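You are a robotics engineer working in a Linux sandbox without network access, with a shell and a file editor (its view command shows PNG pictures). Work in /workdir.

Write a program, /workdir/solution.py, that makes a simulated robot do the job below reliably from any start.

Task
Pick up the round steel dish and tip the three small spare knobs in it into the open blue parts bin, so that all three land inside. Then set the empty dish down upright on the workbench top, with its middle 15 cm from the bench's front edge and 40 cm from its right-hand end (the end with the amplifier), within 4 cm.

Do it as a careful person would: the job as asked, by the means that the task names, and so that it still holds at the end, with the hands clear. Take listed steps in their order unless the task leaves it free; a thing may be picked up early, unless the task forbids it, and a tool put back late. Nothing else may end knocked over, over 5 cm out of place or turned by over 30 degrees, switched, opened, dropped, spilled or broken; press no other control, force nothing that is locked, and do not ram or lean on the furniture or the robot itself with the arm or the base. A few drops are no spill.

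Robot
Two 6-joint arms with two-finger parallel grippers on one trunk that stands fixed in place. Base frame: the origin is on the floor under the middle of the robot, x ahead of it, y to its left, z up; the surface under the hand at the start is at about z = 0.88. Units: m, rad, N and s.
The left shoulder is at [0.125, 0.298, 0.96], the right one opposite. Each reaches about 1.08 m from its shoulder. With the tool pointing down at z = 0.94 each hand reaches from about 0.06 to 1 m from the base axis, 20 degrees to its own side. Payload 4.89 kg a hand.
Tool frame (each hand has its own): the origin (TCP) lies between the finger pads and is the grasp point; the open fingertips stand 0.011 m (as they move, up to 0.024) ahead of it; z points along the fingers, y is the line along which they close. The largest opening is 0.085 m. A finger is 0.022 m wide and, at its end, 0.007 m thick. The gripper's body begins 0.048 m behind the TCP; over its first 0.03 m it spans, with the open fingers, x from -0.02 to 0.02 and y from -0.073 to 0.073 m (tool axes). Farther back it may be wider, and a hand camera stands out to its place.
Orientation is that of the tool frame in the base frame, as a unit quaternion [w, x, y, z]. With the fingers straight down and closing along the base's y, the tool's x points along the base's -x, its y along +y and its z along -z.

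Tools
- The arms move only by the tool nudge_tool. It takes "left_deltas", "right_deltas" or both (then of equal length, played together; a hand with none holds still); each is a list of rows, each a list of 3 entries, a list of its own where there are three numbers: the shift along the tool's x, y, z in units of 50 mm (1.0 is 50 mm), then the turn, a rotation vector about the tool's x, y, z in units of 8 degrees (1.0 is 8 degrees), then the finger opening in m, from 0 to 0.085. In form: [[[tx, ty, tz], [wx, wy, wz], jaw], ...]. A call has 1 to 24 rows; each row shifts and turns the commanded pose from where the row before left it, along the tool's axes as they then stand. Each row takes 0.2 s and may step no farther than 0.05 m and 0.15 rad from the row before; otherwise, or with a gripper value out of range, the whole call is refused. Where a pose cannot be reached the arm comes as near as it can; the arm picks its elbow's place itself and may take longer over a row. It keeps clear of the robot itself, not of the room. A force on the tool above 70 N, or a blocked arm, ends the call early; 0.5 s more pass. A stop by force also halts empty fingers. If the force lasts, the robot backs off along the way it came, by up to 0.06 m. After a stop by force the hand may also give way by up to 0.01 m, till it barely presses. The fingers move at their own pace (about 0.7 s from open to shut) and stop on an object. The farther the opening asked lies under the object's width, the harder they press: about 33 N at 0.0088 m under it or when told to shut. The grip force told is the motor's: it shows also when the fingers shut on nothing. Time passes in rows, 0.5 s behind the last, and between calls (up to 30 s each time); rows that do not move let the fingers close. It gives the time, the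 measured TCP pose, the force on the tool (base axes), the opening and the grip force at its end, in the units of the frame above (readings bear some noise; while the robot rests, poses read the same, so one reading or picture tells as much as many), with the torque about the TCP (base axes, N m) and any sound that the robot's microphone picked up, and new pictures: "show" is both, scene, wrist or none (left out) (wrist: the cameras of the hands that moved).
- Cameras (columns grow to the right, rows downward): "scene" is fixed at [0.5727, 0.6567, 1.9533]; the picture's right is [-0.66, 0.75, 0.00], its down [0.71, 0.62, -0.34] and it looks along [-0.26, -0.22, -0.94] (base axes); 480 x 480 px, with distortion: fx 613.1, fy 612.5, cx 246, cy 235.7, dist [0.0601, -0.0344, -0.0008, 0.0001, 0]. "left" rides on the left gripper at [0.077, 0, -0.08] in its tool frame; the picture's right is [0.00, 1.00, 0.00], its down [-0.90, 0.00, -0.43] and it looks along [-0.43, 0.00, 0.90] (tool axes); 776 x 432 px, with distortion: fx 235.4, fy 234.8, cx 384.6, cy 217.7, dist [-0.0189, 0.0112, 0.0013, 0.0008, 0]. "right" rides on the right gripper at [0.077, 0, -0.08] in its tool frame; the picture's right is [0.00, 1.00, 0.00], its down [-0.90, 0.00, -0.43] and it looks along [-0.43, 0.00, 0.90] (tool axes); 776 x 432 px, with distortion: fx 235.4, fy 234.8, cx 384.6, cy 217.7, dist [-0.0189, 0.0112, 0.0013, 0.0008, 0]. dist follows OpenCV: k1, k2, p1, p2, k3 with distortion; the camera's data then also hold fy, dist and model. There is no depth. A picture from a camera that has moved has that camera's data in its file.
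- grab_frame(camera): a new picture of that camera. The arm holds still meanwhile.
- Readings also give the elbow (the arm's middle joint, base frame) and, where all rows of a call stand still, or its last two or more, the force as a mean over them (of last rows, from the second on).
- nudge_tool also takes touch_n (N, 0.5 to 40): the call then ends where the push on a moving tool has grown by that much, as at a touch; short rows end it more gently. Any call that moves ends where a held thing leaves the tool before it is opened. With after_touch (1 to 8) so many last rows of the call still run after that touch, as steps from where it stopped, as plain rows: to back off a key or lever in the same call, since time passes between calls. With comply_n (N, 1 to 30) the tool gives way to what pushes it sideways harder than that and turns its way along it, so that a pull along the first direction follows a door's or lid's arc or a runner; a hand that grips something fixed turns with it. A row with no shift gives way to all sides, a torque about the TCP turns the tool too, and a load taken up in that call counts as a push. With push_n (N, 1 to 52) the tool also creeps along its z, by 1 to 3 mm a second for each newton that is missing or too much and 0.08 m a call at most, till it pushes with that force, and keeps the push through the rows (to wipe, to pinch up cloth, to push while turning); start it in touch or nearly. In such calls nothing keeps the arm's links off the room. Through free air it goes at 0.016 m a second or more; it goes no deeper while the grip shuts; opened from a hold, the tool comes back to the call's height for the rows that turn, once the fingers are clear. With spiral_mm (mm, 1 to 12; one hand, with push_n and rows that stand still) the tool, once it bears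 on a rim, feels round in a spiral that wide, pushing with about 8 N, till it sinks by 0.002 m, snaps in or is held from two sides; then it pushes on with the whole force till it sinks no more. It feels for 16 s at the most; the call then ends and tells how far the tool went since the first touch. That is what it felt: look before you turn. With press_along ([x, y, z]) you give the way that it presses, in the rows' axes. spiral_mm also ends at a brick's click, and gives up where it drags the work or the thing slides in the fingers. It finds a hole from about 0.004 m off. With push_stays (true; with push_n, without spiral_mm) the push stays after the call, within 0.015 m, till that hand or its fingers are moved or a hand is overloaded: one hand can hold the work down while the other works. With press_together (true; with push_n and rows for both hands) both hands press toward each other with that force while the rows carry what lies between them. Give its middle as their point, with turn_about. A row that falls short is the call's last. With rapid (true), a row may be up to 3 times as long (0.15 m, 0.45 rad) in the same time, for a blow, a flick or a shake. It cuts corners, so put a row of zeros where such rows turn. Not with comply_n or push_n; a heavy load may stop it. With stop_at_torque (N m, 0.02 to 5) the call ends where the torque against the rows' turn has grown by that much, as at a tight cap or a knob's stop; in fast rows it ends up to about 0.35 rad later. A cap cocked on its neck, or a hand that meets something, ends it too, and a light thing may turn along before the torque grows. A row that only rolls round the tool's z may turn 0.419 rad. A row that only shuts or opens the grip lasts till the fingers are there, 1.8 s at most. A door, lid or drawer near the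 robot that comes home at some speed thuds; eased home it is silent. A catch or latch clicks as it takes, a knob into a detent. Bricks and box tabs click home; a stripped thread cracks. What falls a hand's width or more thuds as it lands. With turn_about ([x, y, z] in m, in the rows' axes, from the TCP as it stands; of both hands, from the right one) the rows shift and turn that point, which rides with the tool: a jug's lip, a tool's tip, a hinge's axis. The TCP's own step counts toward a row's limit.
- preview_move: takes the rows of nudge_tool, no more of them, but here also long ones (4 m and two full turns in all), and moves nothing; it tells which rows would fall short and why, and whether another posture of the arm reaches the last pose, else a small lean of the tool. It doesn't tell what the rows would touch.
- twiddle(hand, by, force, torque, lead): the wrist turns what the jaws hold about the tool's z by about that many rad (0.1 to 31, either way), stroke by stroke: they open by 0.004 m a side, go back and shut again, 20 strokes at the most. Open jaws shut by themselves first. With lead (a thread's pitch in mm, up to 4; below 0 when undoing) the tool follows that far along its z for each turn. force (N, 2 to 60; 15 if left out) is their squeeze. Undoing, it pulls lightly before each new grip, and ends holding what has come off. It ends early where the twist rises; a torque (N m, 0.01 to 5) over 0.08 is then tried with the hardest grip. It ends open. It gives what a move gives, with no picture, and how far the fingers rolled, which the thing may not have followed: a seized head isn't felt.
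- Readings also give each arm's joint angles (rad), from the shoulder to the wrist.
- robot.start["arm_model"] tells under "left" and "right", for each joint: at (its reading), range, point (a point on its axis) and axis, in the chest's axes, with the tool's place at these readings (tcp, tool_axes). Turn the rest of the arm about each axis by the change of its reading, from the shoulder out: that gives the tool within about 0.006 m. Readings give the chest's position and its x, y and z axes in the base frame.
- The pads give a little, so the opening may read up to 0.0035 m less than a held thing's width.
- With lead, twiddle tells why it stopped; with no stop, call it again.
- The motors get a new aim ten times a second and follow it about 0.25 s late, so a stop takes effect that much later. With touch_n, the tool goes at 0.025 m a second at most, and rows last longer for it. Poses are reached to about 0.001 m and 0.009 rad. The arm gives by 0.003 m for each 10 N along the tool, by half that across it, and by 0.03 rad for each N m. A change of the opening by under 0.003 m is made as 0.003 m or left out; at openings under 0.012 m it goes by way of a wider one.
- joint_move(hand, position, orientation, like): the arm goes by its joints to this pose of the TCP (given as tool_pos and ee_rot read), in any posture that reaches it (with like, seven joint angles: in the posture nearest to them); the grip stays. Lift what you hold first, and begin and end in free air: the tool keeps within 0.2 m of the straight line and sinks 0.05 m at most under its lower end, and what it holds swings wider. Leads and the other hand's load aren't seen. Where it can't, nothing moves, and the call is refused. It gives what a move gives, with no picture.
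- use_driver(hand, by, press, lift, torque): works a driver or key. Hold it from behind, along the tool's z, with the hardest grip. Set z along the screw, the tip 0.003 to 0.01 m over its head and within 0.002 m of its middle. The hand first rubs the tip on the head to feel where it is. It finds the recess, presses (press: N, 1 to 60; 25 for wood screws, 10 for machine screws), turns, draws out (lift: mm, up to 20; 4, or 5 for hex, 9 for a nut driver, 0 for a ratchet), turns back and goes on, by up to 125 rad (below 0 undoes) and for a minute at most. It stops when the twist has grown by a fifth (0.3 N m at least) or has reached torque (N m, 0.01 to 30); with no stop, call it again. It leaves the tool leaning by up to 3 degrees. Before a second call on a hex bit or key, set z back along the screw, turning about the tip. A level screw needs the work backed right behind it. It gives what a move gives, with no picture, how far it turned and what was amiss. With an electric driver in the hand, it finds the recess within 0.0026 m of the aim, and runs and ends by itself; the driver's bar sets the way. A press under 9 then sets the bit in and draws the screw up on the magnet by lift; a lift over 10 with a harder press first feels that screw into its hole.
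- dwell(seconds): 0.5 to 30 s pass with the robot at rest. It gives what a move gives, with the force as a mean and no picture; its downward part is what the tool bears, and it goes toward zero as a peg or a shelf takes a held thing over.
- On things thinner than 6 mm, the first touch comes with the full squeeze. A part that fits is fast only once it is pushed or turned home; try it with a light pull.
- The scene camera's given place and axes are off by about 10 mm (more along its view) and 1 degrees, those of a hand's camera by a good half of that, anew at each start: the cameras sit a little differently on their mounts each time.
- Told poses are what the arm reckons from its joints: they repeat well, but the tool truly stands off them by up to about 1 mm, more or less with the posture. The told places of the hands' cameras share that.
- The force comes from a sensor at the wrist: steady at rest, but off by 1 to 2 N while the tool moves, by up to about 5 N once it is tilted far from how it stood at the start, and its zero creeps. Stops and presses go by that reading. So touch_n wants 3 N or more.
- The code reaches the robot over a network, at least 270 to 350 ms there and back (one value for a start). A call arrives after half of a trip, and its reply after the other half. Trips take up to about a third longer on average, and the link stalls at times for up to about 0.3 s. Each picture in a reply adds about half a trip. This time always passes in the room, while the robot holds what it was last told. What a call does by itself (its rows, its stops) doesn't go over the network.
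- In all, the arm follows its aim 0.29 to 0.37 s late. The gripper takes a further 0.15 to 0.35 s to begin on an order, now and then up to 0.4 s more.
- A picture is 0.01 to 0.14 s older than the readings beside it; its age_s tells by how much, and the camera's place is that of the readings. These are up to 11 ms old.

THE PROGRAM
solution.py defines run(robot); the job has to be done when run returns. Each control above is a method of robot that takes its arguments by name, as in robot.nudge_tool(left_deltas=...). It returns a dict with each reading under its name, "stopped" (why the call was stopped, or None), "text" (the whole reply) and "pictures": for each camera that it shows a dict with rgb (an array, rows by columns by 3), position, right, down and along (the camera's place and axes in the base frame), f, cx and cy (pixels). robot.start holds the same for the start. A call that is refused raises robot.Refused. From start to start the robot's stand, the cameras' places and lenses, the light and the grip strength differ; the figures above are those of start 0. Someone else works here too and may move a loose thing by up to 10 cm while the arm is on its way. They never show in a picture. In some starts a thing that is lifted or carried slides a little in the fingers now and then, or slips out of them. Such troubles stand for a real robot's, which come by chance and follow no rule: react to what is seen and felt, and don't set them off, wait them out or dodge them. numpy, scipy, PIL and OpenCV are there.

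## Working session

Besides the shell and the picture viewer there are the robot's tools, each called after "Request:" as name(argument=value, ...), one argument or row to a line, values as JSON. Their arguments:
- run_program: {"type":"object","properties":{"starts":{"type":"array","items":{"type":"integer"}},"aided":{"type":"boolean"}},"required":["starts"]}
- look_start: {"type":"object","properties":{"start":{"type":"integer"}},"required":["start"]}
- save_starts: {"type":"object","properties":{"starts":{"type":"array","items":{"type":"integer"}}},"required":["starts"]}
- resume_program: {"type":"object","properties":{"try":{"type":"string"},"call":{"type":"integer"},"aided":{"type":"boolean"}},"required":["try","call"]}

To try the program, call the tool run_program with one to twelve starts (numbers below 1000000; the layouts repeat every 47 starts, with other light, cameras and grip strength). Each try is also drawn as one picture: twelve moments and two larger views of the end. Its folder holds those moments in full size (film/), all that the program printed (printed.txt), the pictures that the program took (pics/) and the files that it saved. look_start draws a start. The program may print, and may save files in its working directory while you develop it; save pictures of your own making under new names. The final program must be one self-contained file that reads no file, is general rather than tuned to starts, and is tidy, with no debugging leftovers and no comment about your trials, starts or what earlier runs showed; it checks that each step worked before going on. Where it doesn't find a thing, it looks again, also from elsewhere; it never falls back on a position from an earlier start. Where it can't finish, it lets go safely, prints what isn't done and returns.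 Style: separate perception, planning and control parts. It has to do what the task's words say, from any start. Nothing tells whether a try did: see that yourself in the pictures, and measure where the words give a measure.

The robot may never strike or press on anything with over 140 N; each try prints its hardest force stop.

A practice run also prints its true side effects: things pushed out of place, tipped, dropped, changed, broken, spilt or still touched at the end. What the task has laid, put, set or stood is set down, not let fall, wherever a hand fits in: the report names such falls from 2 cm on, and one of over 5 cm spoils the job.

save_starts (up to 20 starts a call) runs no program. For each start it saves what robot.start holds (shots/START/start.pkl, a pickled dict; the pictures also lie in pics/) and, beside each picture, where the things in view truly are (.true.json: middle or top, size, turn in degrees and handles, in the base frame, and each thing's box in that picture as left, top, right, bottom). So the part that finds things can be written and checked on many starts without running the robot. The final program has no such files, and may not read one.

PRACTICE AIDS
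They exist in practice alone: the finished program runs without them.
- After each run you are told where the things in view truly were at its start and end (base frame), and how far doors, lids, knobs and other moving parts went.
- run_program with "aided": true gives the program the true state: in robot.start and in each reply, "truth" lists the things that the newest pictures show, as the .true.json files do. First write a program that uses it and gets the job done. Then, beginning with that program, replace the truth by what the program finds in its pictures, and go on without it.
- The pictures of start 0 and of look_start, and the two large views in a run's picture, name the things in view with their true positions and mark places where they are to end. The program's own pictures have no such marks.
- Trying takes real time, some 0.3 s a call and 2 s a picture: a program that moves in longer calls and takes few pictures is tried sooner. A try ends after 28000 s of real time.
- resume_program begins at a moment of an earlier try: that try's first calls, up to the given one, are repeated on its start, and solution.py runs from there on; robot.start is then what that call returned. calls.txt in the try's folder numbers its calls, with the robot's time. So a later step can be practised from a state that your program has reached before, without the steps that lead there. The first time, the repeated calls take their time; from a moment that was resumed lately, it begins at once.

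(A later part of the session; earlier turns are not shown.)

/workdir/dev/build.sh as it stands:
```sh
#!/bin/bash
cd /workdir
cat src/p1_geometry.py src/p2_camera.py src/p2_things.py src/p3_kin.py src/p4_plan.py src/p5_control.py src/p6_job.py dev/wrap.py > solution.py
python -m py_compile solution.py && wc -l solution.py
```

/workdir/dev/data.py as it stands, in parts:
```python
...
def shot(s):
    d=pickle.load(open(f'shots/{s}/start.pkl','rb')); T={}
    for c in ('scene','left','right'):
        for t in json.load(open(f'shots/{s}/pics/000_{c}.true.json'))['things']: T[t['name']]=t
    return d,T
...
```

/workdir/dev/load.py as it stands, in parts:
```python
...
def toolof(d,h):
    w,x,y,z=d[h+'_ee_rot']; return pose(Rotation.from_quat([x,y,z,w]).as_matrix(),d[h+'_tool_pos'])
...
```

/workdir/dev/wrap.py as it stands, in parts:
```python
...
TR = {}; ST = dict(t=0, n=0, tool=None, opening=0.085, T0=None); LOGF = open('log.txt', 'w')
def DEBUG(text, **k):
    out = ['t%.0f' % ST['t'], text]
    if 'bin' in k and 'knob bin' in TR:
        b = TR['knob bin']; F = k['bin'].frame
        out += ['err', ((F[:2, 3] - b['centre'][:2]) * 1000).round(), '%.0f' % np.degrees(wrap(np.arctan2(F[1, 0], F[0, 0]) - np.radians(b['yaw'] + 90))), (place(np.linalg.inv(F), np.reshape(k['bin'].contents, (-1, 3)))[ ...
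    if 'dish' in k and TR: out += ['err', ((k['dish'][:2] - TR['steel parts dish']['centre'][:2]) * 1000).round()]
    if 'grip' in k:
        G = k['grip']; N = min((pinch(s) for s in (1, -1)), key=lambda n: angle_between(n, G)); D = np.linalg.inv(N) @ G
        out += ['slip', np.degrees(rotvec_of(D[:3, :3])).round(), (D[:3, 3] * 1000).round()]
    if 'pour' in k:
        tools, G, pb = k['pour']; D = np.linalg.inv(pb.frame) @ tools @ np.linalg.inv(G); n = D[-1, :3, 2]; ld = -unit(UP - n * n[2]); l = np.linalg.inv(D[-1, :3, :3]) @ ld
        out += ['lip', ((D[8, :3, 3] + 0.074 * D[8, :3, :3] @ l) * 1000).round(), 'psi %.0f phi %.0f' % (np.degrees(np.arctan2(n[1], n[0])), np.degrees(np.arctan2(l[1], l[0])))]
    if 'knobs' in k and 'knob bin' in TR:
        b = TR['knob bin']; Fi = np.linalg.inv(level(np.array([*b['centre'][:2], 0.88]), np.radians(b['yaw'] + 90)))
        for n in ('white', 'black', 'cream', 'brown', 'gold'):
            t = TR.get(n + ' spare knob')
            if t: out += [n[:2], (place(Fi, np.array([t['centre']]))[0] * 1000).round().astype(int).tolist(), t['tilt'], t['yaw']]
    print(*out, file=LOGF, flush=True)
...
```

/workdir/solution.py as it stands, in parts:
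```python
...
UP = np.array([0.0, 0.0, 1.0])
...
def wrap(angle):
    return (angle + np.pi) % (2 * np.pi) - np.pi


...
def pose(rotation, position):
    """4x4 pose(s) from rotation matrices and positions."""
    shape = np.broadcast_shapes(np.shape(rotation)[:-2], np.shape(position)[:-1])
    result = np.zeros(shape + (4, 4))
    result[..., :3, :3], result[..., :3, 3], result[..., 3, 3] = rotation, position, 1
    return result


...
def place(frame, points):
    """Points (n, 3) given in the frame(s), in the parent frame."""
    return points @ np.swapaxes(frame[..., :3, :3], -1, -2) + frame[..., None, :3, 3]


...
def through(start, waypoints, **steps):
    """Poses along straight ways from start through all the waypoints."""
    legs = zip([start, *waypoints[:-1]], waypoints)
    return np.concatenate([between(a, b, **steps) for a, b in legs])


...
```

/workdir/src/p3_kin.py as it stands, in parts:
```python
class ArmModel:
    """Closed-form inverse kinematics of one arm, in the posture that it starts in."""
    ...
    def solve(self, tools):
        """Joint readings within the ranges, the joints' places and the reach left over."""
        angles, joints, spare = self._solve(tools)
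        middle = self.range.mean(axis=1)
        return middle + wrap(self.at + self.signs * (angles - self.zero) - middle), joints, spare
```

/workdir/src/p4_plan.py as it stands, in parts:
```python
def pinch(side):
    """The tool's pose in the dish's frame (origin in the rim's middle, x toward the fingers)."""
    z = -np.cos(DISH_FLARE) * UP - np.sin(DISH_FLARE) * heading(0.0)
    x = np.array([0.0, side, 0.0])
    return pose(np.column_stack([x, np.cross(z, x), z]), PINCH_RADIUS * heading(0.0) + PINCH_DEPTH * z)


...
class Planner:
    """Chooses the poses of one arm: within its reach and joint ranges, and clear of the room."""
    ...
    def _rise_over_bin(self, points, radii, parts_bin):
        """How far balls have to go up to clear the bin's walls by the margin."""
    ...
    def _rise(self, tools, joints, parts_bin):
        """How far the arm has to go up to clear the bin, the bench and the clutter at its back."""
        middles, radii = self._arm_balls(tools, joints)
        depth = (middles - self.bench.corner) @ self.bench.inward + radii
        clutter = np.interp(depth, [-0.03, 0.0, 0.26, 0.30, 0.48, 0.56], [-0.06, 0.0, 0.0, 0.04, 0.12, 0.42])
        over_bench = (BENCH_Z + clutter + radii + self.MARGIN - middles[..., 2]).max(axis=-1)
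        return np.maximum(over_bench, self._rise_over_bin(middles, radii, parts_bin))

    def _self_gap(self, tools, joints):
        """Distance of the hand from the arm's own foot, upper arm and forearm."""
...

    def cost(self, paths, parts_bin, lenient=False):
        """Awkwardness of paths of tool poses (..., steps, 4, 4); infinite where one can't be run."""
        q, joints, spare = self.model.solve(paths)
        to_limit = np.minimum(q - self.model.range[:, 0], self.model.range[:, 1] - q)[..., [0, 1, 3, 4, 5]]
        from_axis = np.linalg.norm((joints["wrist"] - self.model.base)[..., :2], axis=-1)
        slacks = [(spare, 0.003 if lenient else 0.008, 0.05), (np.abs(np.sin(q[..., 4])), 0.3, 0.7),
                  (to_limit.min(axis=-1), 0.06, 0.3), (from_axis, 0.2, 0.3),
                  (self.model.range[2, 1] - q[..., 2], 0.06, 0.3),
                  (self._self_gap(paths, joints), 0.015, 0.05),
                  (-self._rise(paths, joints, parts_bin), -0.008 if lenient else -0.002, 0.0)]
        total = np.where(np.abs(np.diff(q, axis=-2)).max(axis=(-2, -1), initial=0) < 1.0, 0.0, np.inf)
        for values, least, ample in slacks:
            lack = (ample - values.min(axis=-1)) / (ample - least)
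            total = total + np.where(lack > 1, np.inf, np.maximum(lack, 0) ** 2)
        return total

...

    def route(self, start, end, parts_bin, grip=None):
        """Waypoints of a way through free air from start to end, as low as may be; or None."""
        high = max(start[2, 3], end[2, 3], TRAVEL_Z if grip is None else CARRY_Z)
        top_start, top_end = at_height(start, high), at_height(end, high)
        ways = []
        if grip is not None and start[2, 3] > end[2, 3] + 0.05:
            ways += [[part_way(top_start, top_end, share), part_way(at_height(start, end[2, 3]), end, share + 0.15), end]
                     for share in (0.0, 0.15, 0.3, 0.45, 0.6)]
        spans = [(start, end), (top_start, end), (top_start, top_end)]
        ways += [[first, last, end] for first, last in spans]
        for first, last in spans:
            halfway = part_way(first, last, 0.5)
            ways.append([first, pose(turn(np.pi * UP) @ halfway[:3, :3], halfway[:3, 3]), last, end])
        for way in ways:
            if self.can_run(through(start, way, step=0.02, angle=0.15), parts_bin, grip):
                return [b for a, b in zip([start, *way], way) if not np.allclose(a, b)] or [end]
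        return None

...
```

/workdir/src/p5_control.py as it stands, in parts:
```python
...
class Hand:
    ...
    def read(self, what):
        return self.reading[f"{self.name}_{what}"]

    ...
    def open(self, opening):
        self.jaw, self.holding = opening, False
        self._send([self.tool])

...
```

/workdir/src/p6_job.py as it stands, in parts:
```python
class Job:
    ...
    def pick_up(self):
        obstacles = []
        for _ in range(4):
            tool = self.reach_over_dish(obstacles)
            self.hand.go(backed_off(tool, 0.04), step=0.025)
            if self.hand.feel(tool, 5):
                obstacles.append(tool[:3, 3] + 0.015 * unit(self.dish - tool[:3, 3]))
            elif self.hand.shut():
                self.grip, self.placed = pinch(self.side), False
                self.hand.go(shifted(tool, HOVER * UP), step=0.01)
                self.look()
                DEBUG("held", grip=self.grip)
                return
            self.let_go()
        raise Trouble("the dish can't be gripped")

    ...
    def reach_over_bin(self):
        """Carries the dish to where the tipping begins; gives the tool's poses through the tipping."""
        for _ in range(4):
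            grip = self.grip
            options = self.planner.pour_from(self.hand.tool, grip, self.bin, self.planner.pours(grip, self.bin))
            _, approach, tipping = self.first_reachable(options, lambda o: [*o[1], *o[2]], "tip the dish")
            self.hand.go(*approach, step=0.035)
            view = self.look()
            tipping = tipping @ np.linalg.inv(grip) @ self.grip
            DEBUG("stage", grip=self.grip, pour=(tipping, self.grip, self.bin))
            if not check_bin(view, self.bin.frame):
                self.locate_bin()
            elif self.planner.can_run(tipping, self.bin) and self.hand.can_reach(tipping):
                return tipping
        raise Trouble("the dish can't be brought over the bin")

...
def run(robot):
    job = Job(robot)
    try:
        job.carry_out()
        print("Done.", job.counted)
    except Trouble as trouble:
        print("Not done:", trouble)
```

```bash
cd /workdir; cat > /tmp/t15.py <<'E'
exec(open('dev/load.py').read())
np.set_printoptions(precision=3,suppress=True)
d,T=shot(15)
m=ArmModel(d,'left'); t=toolof(d,'left')
q,j,sp=m.solve(t[None]); print(m.base, q, m.range, sp, np.linalg.norm((j['wrist']-m.base)[...,:2],axis=-1))
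P=Planner(m,None); print(P._self_gap(t[None],j))
import collections
for s in range(30):
    d,T=shot(s); print(s,d['left_tool_pos'],d['right_tool_pos'],end=' | ')
    if s%2: print()
E
python /tmp/t15.py; cat dev/data.py; python - <<'E'
import json
print(json.dumps(json.load(open('/workdir/shots/15/pics/000_scene.true.json')) if False else 0))
E
ls shots/15 shots/15/pics
```

```text
[0.06 0.42 0.96] [[-0.233 -0.697  1.584  0.889  1.572 -0.233]] [[-2.967  2.967]
 [-1.658  1.955]
 [ 0.035  2.862]
 [-1.152  4.765]
 [-2.967  2.967]
 [-3.054  3.054]] [0.243] [0.187]
[0.085]
0 [0.3604, 0.4299, 1.3036] [0.3827, 0.0659, 1.2657] | 1 [0.3386, 0.1891, 1.3219] [0.3437, -0.1799, 1.3368] | 
2 [0.4326, 0.1946, 1.2659] [0.3752, -0.1001, 1.3293] | 3 [0.2311, 0.3117, 1.3507] [0.3878, 0.0054, 1.2658] | 
4 [0.3618, 0.1403, 1.2661] [0.3721, -0.1119, 1.2653] | 5 [0.2664, 0.3924, 1.3408] [0.388, 0.0083, 1.3119] | 
6 [0.361, 0.1429, 1.3305] [0.3633, -0.1369, 1.3407] | 7 [0.4257, 0.2098, 1.2666] [0.3676, -0.1251, 1.2955] | 
8 [0.3824, 0.4109, 1.2949] [0.3877, 0.0071, 1.2658] | 9 [0.3632, 0.1355, 1.265] [0.3485, -0.1702, 1.2967] | 
10 [0.2403, 0.3049, 1.3707] [0.3876, 0.0008, 1.2664] | 11 [0.3418, 0.1838, 1.2908] [0.3629, -0.1365, 1.2659] | 
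12 [0.3511, 0.1646, 1.2945] [0.3529, -0.1615, 1.3264] | 13 [0.3075, 0.3616, 1.3901] [0.3854, 0.0396, 1.3081] | 
14 [0.3639, 0.1357, 1.266] [0.427, -0.2075, 1.2654] | 15 [0.2189, 0.3202, 1.2917] [0.384, 0.0547, 1.2659] | 
16 [0.3607, 0.142, 1.2868] [0.4259, -0.2092, 1.2659] | 17 [0.3624, 0.1387, 1.266] [0.3628, -0.1368, 1.2653] | 
18 [0.238, 0.3063, 1.37] [0.3867, 0.0334, 1.2651] | 19 [0.3474, 0.173, 1.3273] [0.3643, -0.1332, 1.3305] | 
20 [0.3402, 0.4453, 1.2653] [0.3847, 0.0507, 1.3207] | 21 [0.4265, 0.2072, 1.2657] [0.4329, -0.1948, 1.2661] | 
22 [0.3504, 0.1672, 1.3229] [0.3731, -0.1073, 1.2664] | 23 [0.2874, 0.3776, 1.3098] [0.3859, 0.0434, 1.2657] | 
24 [0.4136, 0.2314, 1.2659] [0.3595, -0.1452, 1.2973] | 25 [0.3617, 0.141, 1.2658] [0.3591, -0.1475, 1.2661] | 
26 [0.2655, 0.3931, 1.3407] [0.3878, 0.0131, 1.3175] | 27 [0.3607, 0.1431, 1.2948] [0.3541, -0.1585, 1.3392] | 
28 [0.4199, 0.2209, 1.2663] [0.3554, -0.1553, 1.3305] | 29 [0.2358, 0.3077, 1.3394] [0.388, 0.0059, 1.2665] | 
import pickle,json,glob,re,time,sys,os
import numpy as np, cv2
np.set_printoptions(precision=3,suppress=True,linewidth=200)
def shot(s):
    d=pickle.load(open(f'shots/{s}/start.pkl','rb')); T={}
    for c in ('scene','left','right'):
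        for t in json.load(open(f'shots/{s}/pics/000_{c}.true.json'))['things']: T[t['name']]=t
    return d,T
def mont(ims,cols,out):
    h=max(i.shape[0] for i in ims); w=max(i.shape[1] for i in ims); o=[]
    for i in ims:
        if i.ndim==2: i=np.dstack([i]*3)
        c=np.zeros((h,w,3),np.uint8); c[:i.shape[0],:i.shape[1]]=i; o.append(c)
    while len(o)%cols: o.append(np.zeros_like(o[0]))
    cv2.imwrite(out,np.vstack([np.hstack(o[i:i+cols]) for i in range(0,len(o),cols)])[:,:,::-1])
0
shots/15:
pics
start.pkl

shots/15/pics:
000_left.json
000_left.png
000_left.true.json
000_right.json
000_right.png
000_right.true.json
000_scene.json
000_scene.png
000_scene.true.json
```

```bash
cd /workdir; python - <<'E'
import re
p='src/p4_plan.py'; s=open(p).read()
a=s.index('    def cost(self, paths'); b=s.index('    def route(self')
s=s[:a]+'''    def _slacks(self, paths, parts_bin):
        """Whether the joints run smoothly, and the room to each limit: (room, least, least planned, ample)."""
        q, joints, spare = self.model.solve(paths)
        to_limit = np.minimum(q - self.model.range[:, 0], self.model.range[:, 1] - q)[..., [0, 1, 3, 4, 5]]
        from_axis = np.linalg.norm((joints["wrist"] - self.model.base)[..., :2], axis=-1)
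        smooth = np.abs(np.diff(q, axis=-2)).max(axis=(-2, -1), initial=0) < 1.0
        return smooth, [(spare, 0.003, 0.008, 0.05), (np.abs(np.sin(q[..., 4])), 0.28, 0.3, 0.7),
                        (to_limit.min(axis=-1), 0.04, 0.06, 0.3), (from_axis, 0.19, 0.2, 0.3),
                        (self.model.range[2, 1] - q[..., 2], 0.04, 0.06, 0.3),
                        (self._self_gap(paths, joints), 0.012, 0.015, 0.05),
                        (-self._rise(paths, joints, parts_bin), -0.008, -0.002, 0.0)]

    def cost(self, paths, parts_bin):
        """Awkwardness of paths of tool poses (..., steps, 4, 4); infinite where one can't be run."""
        smooth, slacks = self._slacks(paths, parts_bin)
        total = np.where(smooth, 0.0, np.inf)
        for room, _, least, ample in slacks:
            lack = (ample - room.min(axis=-1)) / (ample - least)
            total = total + np.where(lack > 1, np.inf, np.maximum(lack, 0) ** 2)
        return total

    def can_run(self, start, waypoints, parts_bin, grip=None):
        """Whether the way keeps within all limits, or at least gets no nearer to one than it begins."""
        path = np.concatenate([[start], through(start, waypoints, step=0.02, angle=0.15)])
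        smooth, slacks = self._slacks(path, parts_bin)
        if grip is not None:
            skin = place(path @ np.linalg.inv(grip), self.DISH_SKIN)
            slacks.append((-self._rise_over_bin(skin, 0.0, parts_bin), -0.004))
        return (smooth and np.isfinite(self.cost(path[-1:], parts_bin, 1))
                and all(room.min() >= min(least, room[0] - 0.001) for room, least, *_ in slacks))

'''.replace('''        return (smooth and np.isfinite(self.cost(path[-1:], parts_bin, 1))
                and all(room.min() >= min(least, room[0] - 0.001) for room, least, *_ in slacks))
''','''        return smooth and all(room.min() >= min(least, room[0] - 0.001) and room[-1] >= least
                              for room, least, *_ in slacks)
''')+s[b:]
s=s.replace("if self.can_run(through(start, way, step=0.02, angle=0.15), parts_bin, grip):","if self.can_run(start, way, parts_bin, grip):")
open(p,'w').write(s)
p='src/p6_job.py'; s=open(p).read()
s=s.replace("self.planner.can_run(tipping, self.bin)","self.planner.can_run(tipping[0], tipping, self.bin)")
open(p,'w').write(s)
p='dev/wrap.py'; s=open(p).read()
s=s.replace("""(D[:3, 3] * 1000).round()]
""","""(D[:3, 3] * 1000).round()]
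        if 'steel parts dish' in TR:
            r = ST['last']; w, x, y, z = r['left_ee_rot']; T = pose(Rotation.from_quat([x, y, z, w]).as_matrix(), r['left_tool_pos'])
            out += ['true', ((place(np.linalg.inv(T), np.array([TR['steel parts dish']['centre']]))[0] - place(np.linalg.inv(N), -0.021 * UP[None])[0]) * 1000).round(), 'o %.1f F %.0f' % (r['left_opening'] * 1000, r['left_grip_force'])]
""",1)
open(p,'w').write(s)
E
dev/build.sh; sed -i 's/            tool = self.reach_over_dish(obstacles)/            tool = backed_off(self.reach_over_dish(obstacles), 0.014)/' solution.py; grep -n "0.014)" solution.py
```

```text
1192 solution.py
1023:            tool = backed_off(self.reach_over_dish(obstacles), 0.014)
```

Request:
run_program(
  starts=[12,14,17,19,15],
  aided=true,
)

```text
start 12: the program ran to its end; ended at 71 s after 32 calls; force stops 0; side effects: none; picture: runs/010_start12/film.png
truly, at the start (base frame, m): steel parts dish middle [0.735, 0.043, 0.901], turned -135.0 degrees; knob bin middle [0.919, 0.212, 0.942], turned -45.0 degrees; white spare knob middle [0.753, 0.06, 0.901], turned -135.0 degrees; black spare knob middle [0.735, 0.014, 0.901], turned -135.0 degrees; cream spare knob middle [0.707, 0.043, 0.901], turned -135.0 degrees; workbench top top [1.022, -0.088, 0.88], turned -135.0 degrees
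truly, at the end (base frame, m): steel parts dish middle [0.578, -0.114, 0.901], turned -135.0 degrees; knob bin middle [0.919, 0.212, 0.942], turned -45.0 degrees; white spare knob middle [0.883, 0.18, 0.895], turned -136.0 degrees; black spare knob middle [0.843, 0.167, 0.891], turned -154.0 degrees; cream spare knob middle [0.836, 0.193, 0.891], turned 23.0 degrees; gold spare knob middle [0.955, 0.248, 0.891], turned -135.0 degrees; brown spare knob middle [0.9, 0.193, 0.891], turned -137.0 degrees; blue plectrum middle [1.109, 0.177, 0.881], turned -35.0 degrees; red plectrum middle [1.138, 0.199, 0.881], turned -105.0 degrees; desoldering wick middle [1.206, 0.228, 0.884], turned -65.0 degrees; green nine-volt battery middle [1.003, -0.044, 0.888], turned -120.0 degrees; red hookup wire middle [1.282, 0.328, 0.908], turned -135.0 degrees; battery tester middle [1.153, -0.035, 0.893], turned -135.0 degrees
truly, parts that move: battery test key slides from 0 (shut) to 2 (open) mm: -0 at the start, -0 to -0 on the way, -0 at the end; second bench drawer slides from 0 (shut) to 360 (open) mm: 0 at the start, 0 to 0 on the way, 0 at the end
Done. True

start 14: the program ran to its end; ended at 115 s after 65 calls; force stops 0; side effects: none; picture: runs/010_start14/film.png
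truly, at the start (base frame, m): steel parts dish middle [0.7, 0.007, 0.901], turned -135.0 degrees; knob bin middle [0.884, 0.177, 0.942], turned -45.0 degrees; white spare knob middle [0.718, 0.025, 0.901], turned -135.0 degrees; black spare knob middle [0.7, -0.021, 0.901], turned -135.0 degrees; cream spare knob middle [0.672, 0.007, 0.901], turned -135.0 degrees; workbench top top [0.986, -0.124, 0.88], turned -135.0 degrees
truly, at the end (base frame, m): steel parts dish middle [0.547, -0.149, 0.901], turned -146.0 degrees; knob bin middle [0.884, 0.177, 0.942], turned -45.0 degrees; white spare knob middle [0.857, 0.129, 0.891], turned 147.0 degrees; black spare knob middle [0.912, 0.158, 0.895], turned -57.0 degrees; cream spare knob middle [0.86, 0.215, 0.895], turned -27.0 degrees; workbench top top [0.986, -0.124, 0.88], turned -135.0 degrees; gold spare knob middle [0.92, 0.212, 0.891], turned -135.0 degrees; brown spare knob middle [0.863, 0.156, 0.891], turned -135.0 degrees; blue plectrum middle [1.074, 0.141, 0.881], turned -35.0 degrees; red plectrum middle [1.103, 0.163, 0.881], turned -105.0 degrees; wire offcut middle [1.112, 0.077, 0.882], turned -95.0 degrees; desoldering wick middle [1.171, 0.193, 0.884], turned -65.0 degrees; green nine-volt battery middle [0.968, -0.079, 0.888], turned -120.0 degrees; red hookup wire middle [1.246, 0.292, 0.908], turned -135.0 degrees; guitar lead plug middle [1.217, 0.135, 0.887], turned -44.0 degrees; battery test key middle [1.08, -0.083, 0.909], slid to -0.0 (shut 0.0, open 0.002)
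truly, parts that move: battery test key slides from 0 (shut) to 2 (open) mm: -0 at the start, -0 to -0 on the way, -0 at the end
Trying again: the dish slipped out of the fingers.
Done. True

start 17: the program ran to its end; ended at 71 s after 32 calls; force stops 0; side effects: bin knob was pushed out of place; picture: runs/010_start17/film.png
truly, at the start (base frame, m): steel parts dish middle [0.735, 0.042, 0.901], turned -135.0 degrees; knob bin middle [0.919, 0.212, 0.942], turned -45.0 degrees; white spare knob middle [0.753, 0.06, 0.901], turned -135.0 degrees; black spare knob middle [0.735, 0.014, 0.901], turned -135.0 degrees; cream spare knob middle [0.707, 0.042, 0.901], turned -135.0 degrees; workbench top top [1.022, -0.088, 0.88], turned -135.0 degrees
truly, at the end (base frame, m): steel parts dish middle [0.586, -0.117, 0.901], turned -136.0 degrees; knob bin middle [0.919, 0.212, 0.942], turned -45.0 degrees; white spare knob middle [0.917, 0.195, 0.891], turned -128.0 degrees; black spare knob middle [0.871, 0.168, 0.891], turned -47.0 degrees; cream spare knob middle [0.905, 0.279, 0.895], turned -35.0 degrees; workbench top top [1.022, -0.088, 0.88], turned -135.0 degrees; gold spare knob middle [0.955, 0.247, 0.891], turned -135.0 degrees; brown spare knob middle [0.957, 0.215, 0.891], turned -122.0 degrees; blue plectrum middle [1.109, 0.176, 0.881], turned -35.0 degrees; red plectrum middle [1.138, 0.199, 0.881], turned -105.0 degrees; wire offcut middle [1.147, 0.112, 0.882], turned -95.0 degrees; desoldering wick middle [1.206, 0.228, 0.884], turned -65.0 degrees; green nine-volt battery middle [1.003, -0.044, 0.888], turned -120.0 degrees; battery test key middle [1.115, -0.047, 0.909], slid to -0.0 (shut 0.0, open 0.002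); red hookup wire middle [1.282, 0.327, 0.908], turned -135.0 degrees; battery tester middle [1.153, -0.035, 0.893], turned -135.0 degrees
truly, parts that move: battery test key slides from 0 (shut) to 2 (open) mm: -0 at the start, -0 to -0 on the way, -0 at the end; second bench drawer slides from 0 (shut) to 360 (open) mm: 0 at the start, 0 to 0 on the way, 0 at the end
Done. True

start 19: the program ran to its end; ended at 69 s after 32 calls; force stops 0; side effects: none; picture: runs/010_start19/film.png
truly, at the start (base frame, m): steel parts dish middle [0.7, 0.007, 0.901], turned -135.0 degrees; knob bin middle [0.884, 0.177, 0.942], turned -45.0 degrees; white spare knob middle [0.718, 0.025, 0.901], turned -135.0 degrees; black spare knob middle [0.7, -0.021, 0.901], turned -135.0 degrees; cream spare knob middle [0.672, 0.007, 0.901], turned -135.0 degrees; workbench top top [0.986, -0.124, 0.88], turned -135.0 degrees
truly, at the end (base frame, m): steel parts dish middle [0.549, -0.158, 0.901], turned -135.0 degrees; knob bin middle [0.884, 0.177, 0.942], turned -45.0 degrees; white spare knob middle [0.898, 0.257, 0.891], turned -131.0 degrees; black spare knob middle [0.926, 0.141, 0.895], turned -179.0 degrees; cream spare knob middle [0.904, 0.227, 0.891], turned -126.0 degrees; workbench top top [0.986, -0.124, 0.88], turned -135.0 degrees; gold spare knob middle [0.923, 0.212, 0.891], turned -135.0 degrees; brown spare knob middle [0.866, 0.152, 0.891], turned -137.0 degrees; blue plectrum middle [1.074, 0.141, 0.881], turned -35.0 degrees; red plectrum middle [1.102, 0.164, 0.881], turned -105.0 degrees; wire offcut middle [1.112, 0.077, 0.882], turned -95.0 degrees; desoldering wick middle [1.171, 0.193, 0.884], turned -65.0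 degrees; green nine-volt battery middle [0.968, -0.079, 0.888], turned -120.0 degrees
truly, parts that move: battery test key slides from 0 (shut) to 2 (open) mm: -0 at the start, -0 to -0 on the way, -0 at the end; second bench drawer slides from 0 (shut) to 360 (open) mm: 0 at the start, 0 to 0 on the way, 0 at the end
Done. True

start 15: the program ran to its end; ended at 65 s after 31 calls; force stops 0; side effects: bin knob was pushed out of place; picture: runs/010_start15/film.png
truly, at the start (base frame, m): steel parts dish middle [0.44, 0.45, 0.901], turned -90.0 degrees; knob bin middle [0.45, 0.7, 0.942], turned 0.0 degrees; white spare knob middle [0.44, 0.475, 0.901], turned -90.0 degrees; black spare knob middle [0.46, 0.43, 0.901], turned -90.0 degrees; cream spare knob middle [0.42, 0.43, 0.901], turned -90.0 degrees; workbench top top [0.735, 0.56, 0.88], turned -90.0 degrees
truly, at the end (base frame, m): steel parts dish middle [0.427, 0.222, 0.901], turned -86.0 degrees; knob bin middle [0.45, 0.7, 0.942], turned 0.0 degrees; white spare knob middle [0.453, 0.65, 0.891], turned -131.0 degrees; black spare knob middle [0.483, 0.693, 0.895], turned -75.0 degrees; cream spare knob middle [0.428, 0.686, 0.891], turned -118.0 degrees; workbench top top [0.735, 0.56, 0.88], turned -90.0 degrees; brown spare knob middle [0.476, 0.714, 0.891], turned -83.0 degrees; gold spare knob middle [0.45, 0.75, 0.891], turned -90.0 degrees; blue plectrum middle [0.61, 0.809, 0.881], turned 10.0 degrees; red plectrum middle [0.614, 0.845, 0.881], turned -60.0 degrees; wire offcut middle [0.682, 0.79, 0.882], turned -50.0 degrees; green nine-volt battery middle [0.691, 0.578, 0.888], turned -75.0 degrees; battery test key middle [0.772, 0.655, 0.909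], slid to -0.0 (shut 0.0, open 0.002); desoldering wick middle [0.642, 0.914, 0.884], turned -20.0 degrees; battery tester middle [0.79, 0.69, 0.893], turned -90.0 degrees; guitar lead plug middle [0.715, 0.906, 0.887], turned 1.0 degrees
truly, parts that move: battery test key slides from 0 (shut) to 2 (open) mm: -0 at the start, -0 to -0 on the way, -0 at the end; second bench drawer slides from 0 (shut) to 360 (open) mm: 0 at the start, 0 to 0 on the way, 0 at the end
Done. True
```

```bash
cd /workdir; for d in runs/010*; do echo "== $d"; grep -E "slip|left the tool" $d/log.txt | cut -c1-260 | sed -e 's/stopped stopped in//' -e 's/the commanded pose is now the//' ; done; for d in runs/008* runs/009*; do grep -h "^t.* count" $d/log.txt | cut -d' ' -f6- ; done
```

```text
== runs/010_start12
t26 held slip [ 1. -1.  1.] [  0.   0. -12.] true [-1.  1. 14.] o 5.1 F 27
t34 stage slip [ 1. -0.  1.] [  0.   0. -11.] true [-1.  2. 14.] o 5.1 F 28 lip [-50.  -0. 116.] psi 165 phi 90
t48 poured, knobs 0 slip [ 1. -2.  1.] [  0.   0. -11.] true [ 0.  2. 14.] o 5.1 F 27 wh [-48, 3, 15] 99 -136.0 bl [-86, 22, 11] 0 -154.0 cr [-72, 45, 11] 180 23.0 br [-27, 0, 11] 0 -137.0 go [51, 0, 11] 0 -135.0
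t57 hover slip [ 1. -2.  1.] [  0.   0. -12.] true [ 0.  1. 15.] o 5.1 F 27
== runs/010_start14
t27 held slip [-0.  0.  2.] [ -0.  -0. -12.] true [-2.  0. 12.] o 4.6 F 40
t34 stage slip [0. 1. 2.] [ -0.   0. -12.] true [-2.  1. 13.] o 4.6 F 41 lip [-50.  -0. 114.] psi 165 phi 90
t48 poured, knobs 0 slip [-1.  0.  2.] [ -0.  -0. -14.] true [-2.  1. 13.] o 4.6 F 40 wh [-53, -15, 11] 0 147.0 bl [6, -33, 15] 99 -57.0 cr [10, 44, 15] 99 -27.0 br [-30, 0, 11] 0 -135.0 go [50, -1, 11] 0 -135.0
t55  row 4 (left hand): the held thing left the tool;    at [0.653 0.047 0.964] open 0.0
t96 held slip [-0. -0. -1.] [  0.  -0. -12.] true [ 1. -0. 13.] o 5.3 F 41
t101 hover slip [-0.  0. -0.] [ -0.  -0. -12.] true [ 0.  0. 13.] o 5.3 F 41
== runs/010_start15
t26 held slip [ 1.  1. -0.] [ -0.   0. -18.] true [ 0. -1. 16.] o 5.2 F 38
t30 stage slip [0. 0. 0.] [ -0.   0. -18.] true [-0. -1. 15.] o 5.2 F 38 lip [-80.   0. 109.] psi 0 phi 180
t45 poured, knobs 0 slip [-0.  1. -0.] [ -0.   0. -18.] true [-0. -2. 16.] o 5.2 F 38 wh [-50, -3, 11] 0 -131.0 bl [-7, -33, 15] 99 -75.0 cr [-14, 22, 11] 180 -118.0 br [14, -26, 11] 0 -83.0 go [50, 0, 11] 0 -90.0
t51 hover slip [ 2.  3. -3.] [ -2.   1. -27.] true [-0. -1. 16.] o 5.2 F 38
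== runs/010_start17
t26 held slip [-1.  0.  0.] [ -0.  -0. -18.] true [-1.  0. 15.] o 5.2 F 38
t33 stage slip [-1.  1. -0.] [ -0.  -0. -17.] true [-1.  1. 15.] o 5.2 F 38 lip [-50.  -0. 115.] psi 165 phi 90
t48 poured, knobs 0 slip [-2. -1.  0.] [  0.  -1. -21.] true [-1.  0. 15.] o 5.2 F 38 wh [-13, -11, 11] 0 -128.0 bl [-65, 3, 11] 180 -47.0 cr [37, 57, 15] 99 -35.0 br [29, -25, 11] 0 -122.0 go [50, -1, 11] 0 -135.0
t57 hover slip [-1. -0. -0.] [  0.  -0. -18.] true [-0.  0. 15.] o 5.2 F 38
== runs/010_start19
t26 held slip [0. 0. 2.] [ -0.   0. -14.] true [-2.  1. 14.] o 5.0 F 33
t33 stage slip [0. 1. 2.] [ -0.   0. -15.] true [-1.  0. 15.] o 5.0 F 33 lip [-50.  -0. 115.] psi 165 phi 90
t48 poured, knobs 0 slip [ 0. -1.  1.] [  0.   0. -15.] true [ 0.  1. 15.] o 5.0 F 33 wh [66, 47, 11] 0 -131.0 bl [4, -55, 15] 99 -179.0 cr [49, 21, 11] 180 -126.0 br [-30, -5, 11] 0 -137.0 go [52, -3, 11] 0 -135.0
t56 hover slip [ 1. -1.  2.] [  0.   0. -14.] true [-0.  1. 14.] o 5.0 F 34
wh [-75, 38, 15] 99 -141.0 bl [-103, -29, 15] 99 170.0 cr [45, 15, 17] 41 -154.0 br [-24, 0, 11] 0 -92.0 go [54, -4, 11] 0 -91.0
wh [-75, 38, 15] 99 -141.0 bl [-103, -29, 15] 99 170.0 cr [45, 15, 17] 41 -154.0 br [-24, 0, 11] 0 -92.0 go [54, -4, 11] 0 -91.0
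wh [-5, 13, 11] 0 -150.0 bl [-7, -55, 11] 180 -49.0 cr [-85, 44, 11] 180 177.0 br [-33, -1, 11] 0 -134.0 go [49, 0, 11] 0 -135.0
wh [-5, 13, 11] 0 -150.0 bl [-7, -55, 11] 180 -49.0 cr [-85, 44, 11] 180 177.0 br [-33, -1, 11] 0 -134.0 go [49, 0, 11] 0 -135.0
wh [-5, 13, 11] 0 -150.0 bl [-7, -55, 11] 180 -49.0 cr [-85, 44, 11] 180 177.0 br [-33, -1, 11] 0 -134.0 go [49, 0, 11] 0 -135.0
wh [-50, 33, 11] 180 31.0 bl [-11, 22, 11] 180 -63.0 cr [-89, 10, 11] 180 -26.0 br [-30, 0, 11] 0 -135.0 go [50, -1, 11] 0 -135.0
wh [-78, -58, 15] 99 -123.0 bl [-54, 15, 15] 99 -116.0 cr [-9, -22, 11] 0 -123.0 br [-2, 2, 11] 0 -94.0 go [50, 0, 11] 0 -90.0
wh [-28, -34, 15] 99 -146.0 bl [-62, -12, 15] 99 -128.0 cr [33, 54, 15] 99 61.0 br [-24, 1, 11] 0 -134.0 go [49, 0, 11] 0 -135.0
wh [-10, 23, 11] 0 142.0 bl [-21, -47, 11] 180 -107.0 cr [-35, 30, 11] 0 -82.0 br [-26, 4, 11] 0 -137.0 go [51, 0, 11] 0 -135.0
wh [-99, -16, 11] 0 98.0 bl [-9, -18, 11] 0 170.0 cr [-80, 38, 15] 99 -91.0 br [-17, 5, 11] 0 -85.0 go [50, 0, 11] 0 -90.0
wh [-99, 21, 11] 180 31.0 bl [-99, -24, 11] 0 -39.0 cr [75, 11, 15] 99 125.0 br [-30, 0, 11] 0 -135.0 go [49, -1, 11] 0 -135.0
wh [-51, -7, 11] 180 11.0 bl [-59, 50, 11] 180 -35.0 cr [36, 43, 11] 180 169.0 br [-28, 1, 11] 0 -134.0 go [50, -1, 11] 0 -135.0
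wh [-41, 53, 11] 0 70.0 bl [37, -44, 11] 0 49.0 cr [2, -24, 11] 180 163.0 br [-28, 0, 11] 0 -90.0 go [50, 0, 11] 0 -90.0
wh [-28, 47, 11] 0 -128.0 bl [-57, -7, 11] 0 -55.0 cr [-88, 30, 11] 180 83.0 br [-12, 2, 11] 0 -139.0 go [49, 0, 11] 0 -135.0
wh [-76, -26, 11] 0 84.0 bl [97, 42, 15] 99 -136.0 cr [-24, -42, 11] 0 14.0 br [-28, 0, 11] 0 -89.0 go [50, 0, 11] 0 -90.0
wh [-77, 13, 15] 99 -105.0 bl [-98, -1, 15] 99 6.0 cr [-76, 52, 11] 180 -73.0 br [-30, 0, 11] 0 -135.0 go [49, 0, 11] 0 -135.0
```

```bash
cd /workdir; python - <<'E'
import json,pickle,glob
T={}
for f in sorted(glob.glob('runs/010_start17/0*.pkl')):
    T.update(pickle.load(open(f,'rb'))['TR'])
for k in T:
    if 'knob' in k or 'dish' in k: print(T[k])
import cv2,numpy as np
ims=[]
for f in ['runs/010_start17/00.pkl','runs/010_start15/00.pkl']:
    im=list(pickle.load(open(f,'rb'))['pictures'].values())[0]['rgb'][:,:,::-1]
    b=np.argwhere((im[...,0].astype(int)-im[...,2])>60); c=np.median(b,axis=0).astype(int)
    y,x=np.clip(c[0],110,322),np.clip(c[1],130,646)
    ims.append(cv2.resize(im[y-110:y+110,x-130:x+130],None,fx=3,fy=3,interpolation=cv2.INTER_CUBIC))
cv2.imwrite('/tmp/a.png',np.hstack(ims))
E
```

```text
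{'name': 'steel parts dish', 'centre': [0.586, -0.117, 0.901], 'size': [0.15, 0.146, 0.042], 'yaw': -136.0, 'tilt': 0, 'foot_top_z': [0.88, 0.922]}
{'name': 'knob bin', 'centre': [0.919, 0.212, 0.942], 'size': [0.15, 0.235, 0.125], 'yaw': -45.0, 'tilt': 0, 'foot_top_z': [0.88, 1.005], 'handles': [[0.838, 0.131, 0.945]]}
{'name': 'white spare knob', 'centre': [0.917, 0.195, 0.891], 'size': [0.025, 0.025, 0.014], 'yaw': -128.0, 'tilt': 0, 'foot_top_z': [0.884, 0.898]}
{'name': 'black spare knob', 'centre': [0.871, 0.168, 0.891], 'size': [0.025, 0.025, 0.014], 'yaw': -47.0, 'tilt': 180, 'foot_top_z': [0.884, 0.898]}
{'name': 'cream spare knob', 'centre': [0.905, 0.279, 0.895], 'size': [0.025, 0.025, 0.014], 'yaw': -35.0, 'tilt': 99, 'foot_top_z': [0.877, 0.913]}
{'name': 'gold spare knob', 'centre': [0.955, 0.247, 0.891], 'size': [0.025, 0.025, 0.014], 'yaw': -135.0, 'tilt': 0, 'foot_top_z': [0.884, 0.898]}
{'name': 'brown spare knob', 'centre': [0.957, 0.215, 0.891], 'size': [0.025, 0.025, 0.014], 'yaw': -122.0, 'tilt': 0, 'foot_top_z': [0.884, 0.898]}
```

View /tmp/a.png

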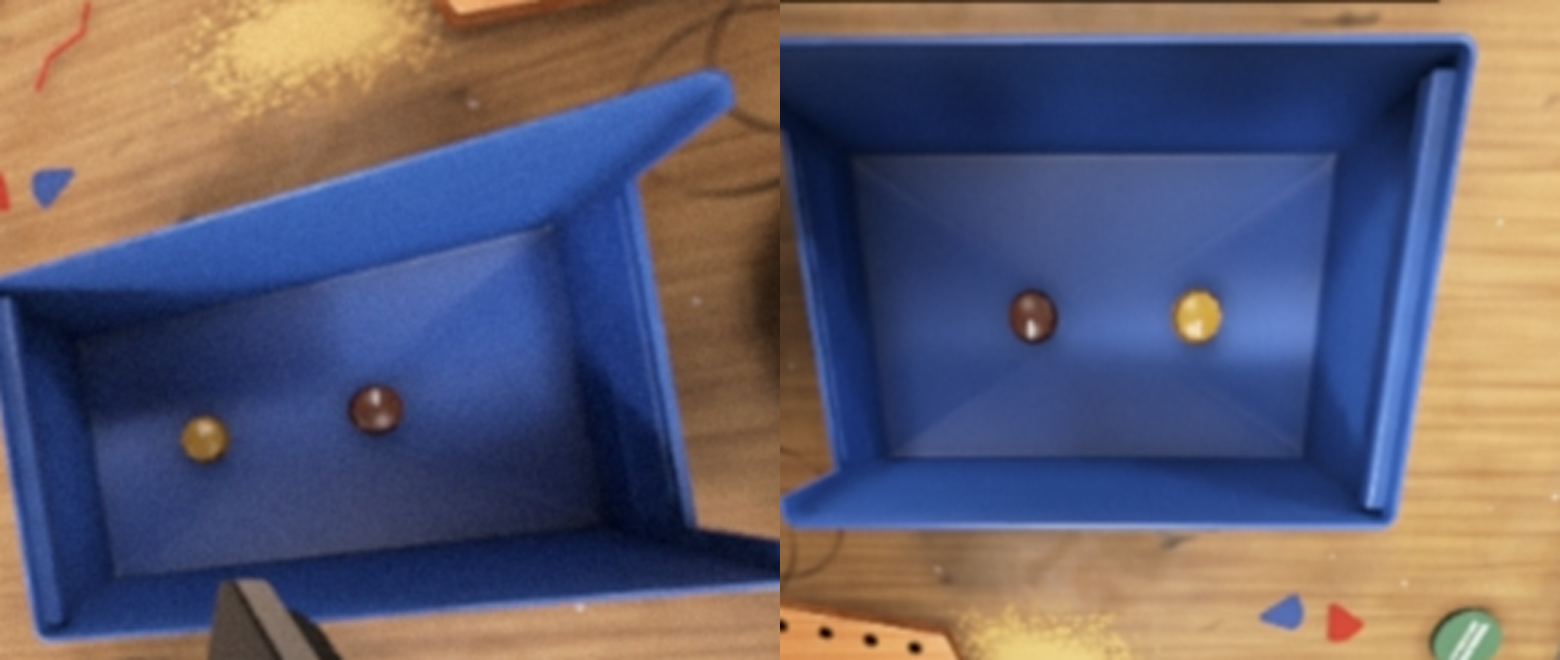

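```bash
cd /workdir; cat > /tmp/sl.py <<'E'
exec(open('dev/load.py').read())
for r in sorted(glob.glob('runs/008*')+glob.glob('runs/009*')):
    st=pickle.load(open(r+'/start.pkl','rb')); T0={t['name']:t for t in st['truth']}
    out=[]
    for f in sorted(glob.glob(r+'/[0-9]*.pkl')):
        d=pickle.load(open(f,'rb')); rd=d['reading']; t=toolof(rd,'left'); c=np.array(d['TR']['steel parts dish']['centre'])
        if 0.002<rd['left_opening']<0.01:
            l=place(np.linalg.inv(t),c[None])[0]; n=place(np.linalg.inv(pinch(1)),-0.021*UP[None])[0]
            out.append('t%.0f:%.0f'%(rd['time_s'],(l[2]-n[2])*1000))
        elif rd['time_s']<26 and np.abs(c-T0['steel parts dish']['centre']).max()>0.003: out.append('MOVED%s'%(c-T0['steel parts dish']['centre']))
    print(r[5:],*out)
E
python /tmp/sl.py
```

```text
008_start5 t27:6 t32:6 t47:10 t52:9 t55:10
008_start6 t27:4 t32:6 t36:12 t42:12 t57:13 t84:0 t86:1
008_start7 t27:0 t33:1 t48:1 t57:1
009_start10 t26:0 t30:1 t45:1 t52:-0
009_start11 t26:1 t33:1 t48:1 t76:3
009_start12 t26:-0 t33:-0 t47:1 t56:0
009_start13 t26:0 t31:0 t46:0 t51:0
009_start14 t26:-1 t34:-1 t48:-0 t57:0
009_start15
009_start16 t29:-0 t36:13 t40:14
009_start17 t27:-0 t34:0 t49:-0 t57:-0
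009_start18 t26:1 t31:2 t46:1 t52:1
009_start19 t26:-1 t33:-0 t48:0 t56:-1
009_start20 t25:2 t30:2 t34:0 t41:2 t56:2 t62:1
009_start9 t28:0 t35:1 t50:1 t58:1
```

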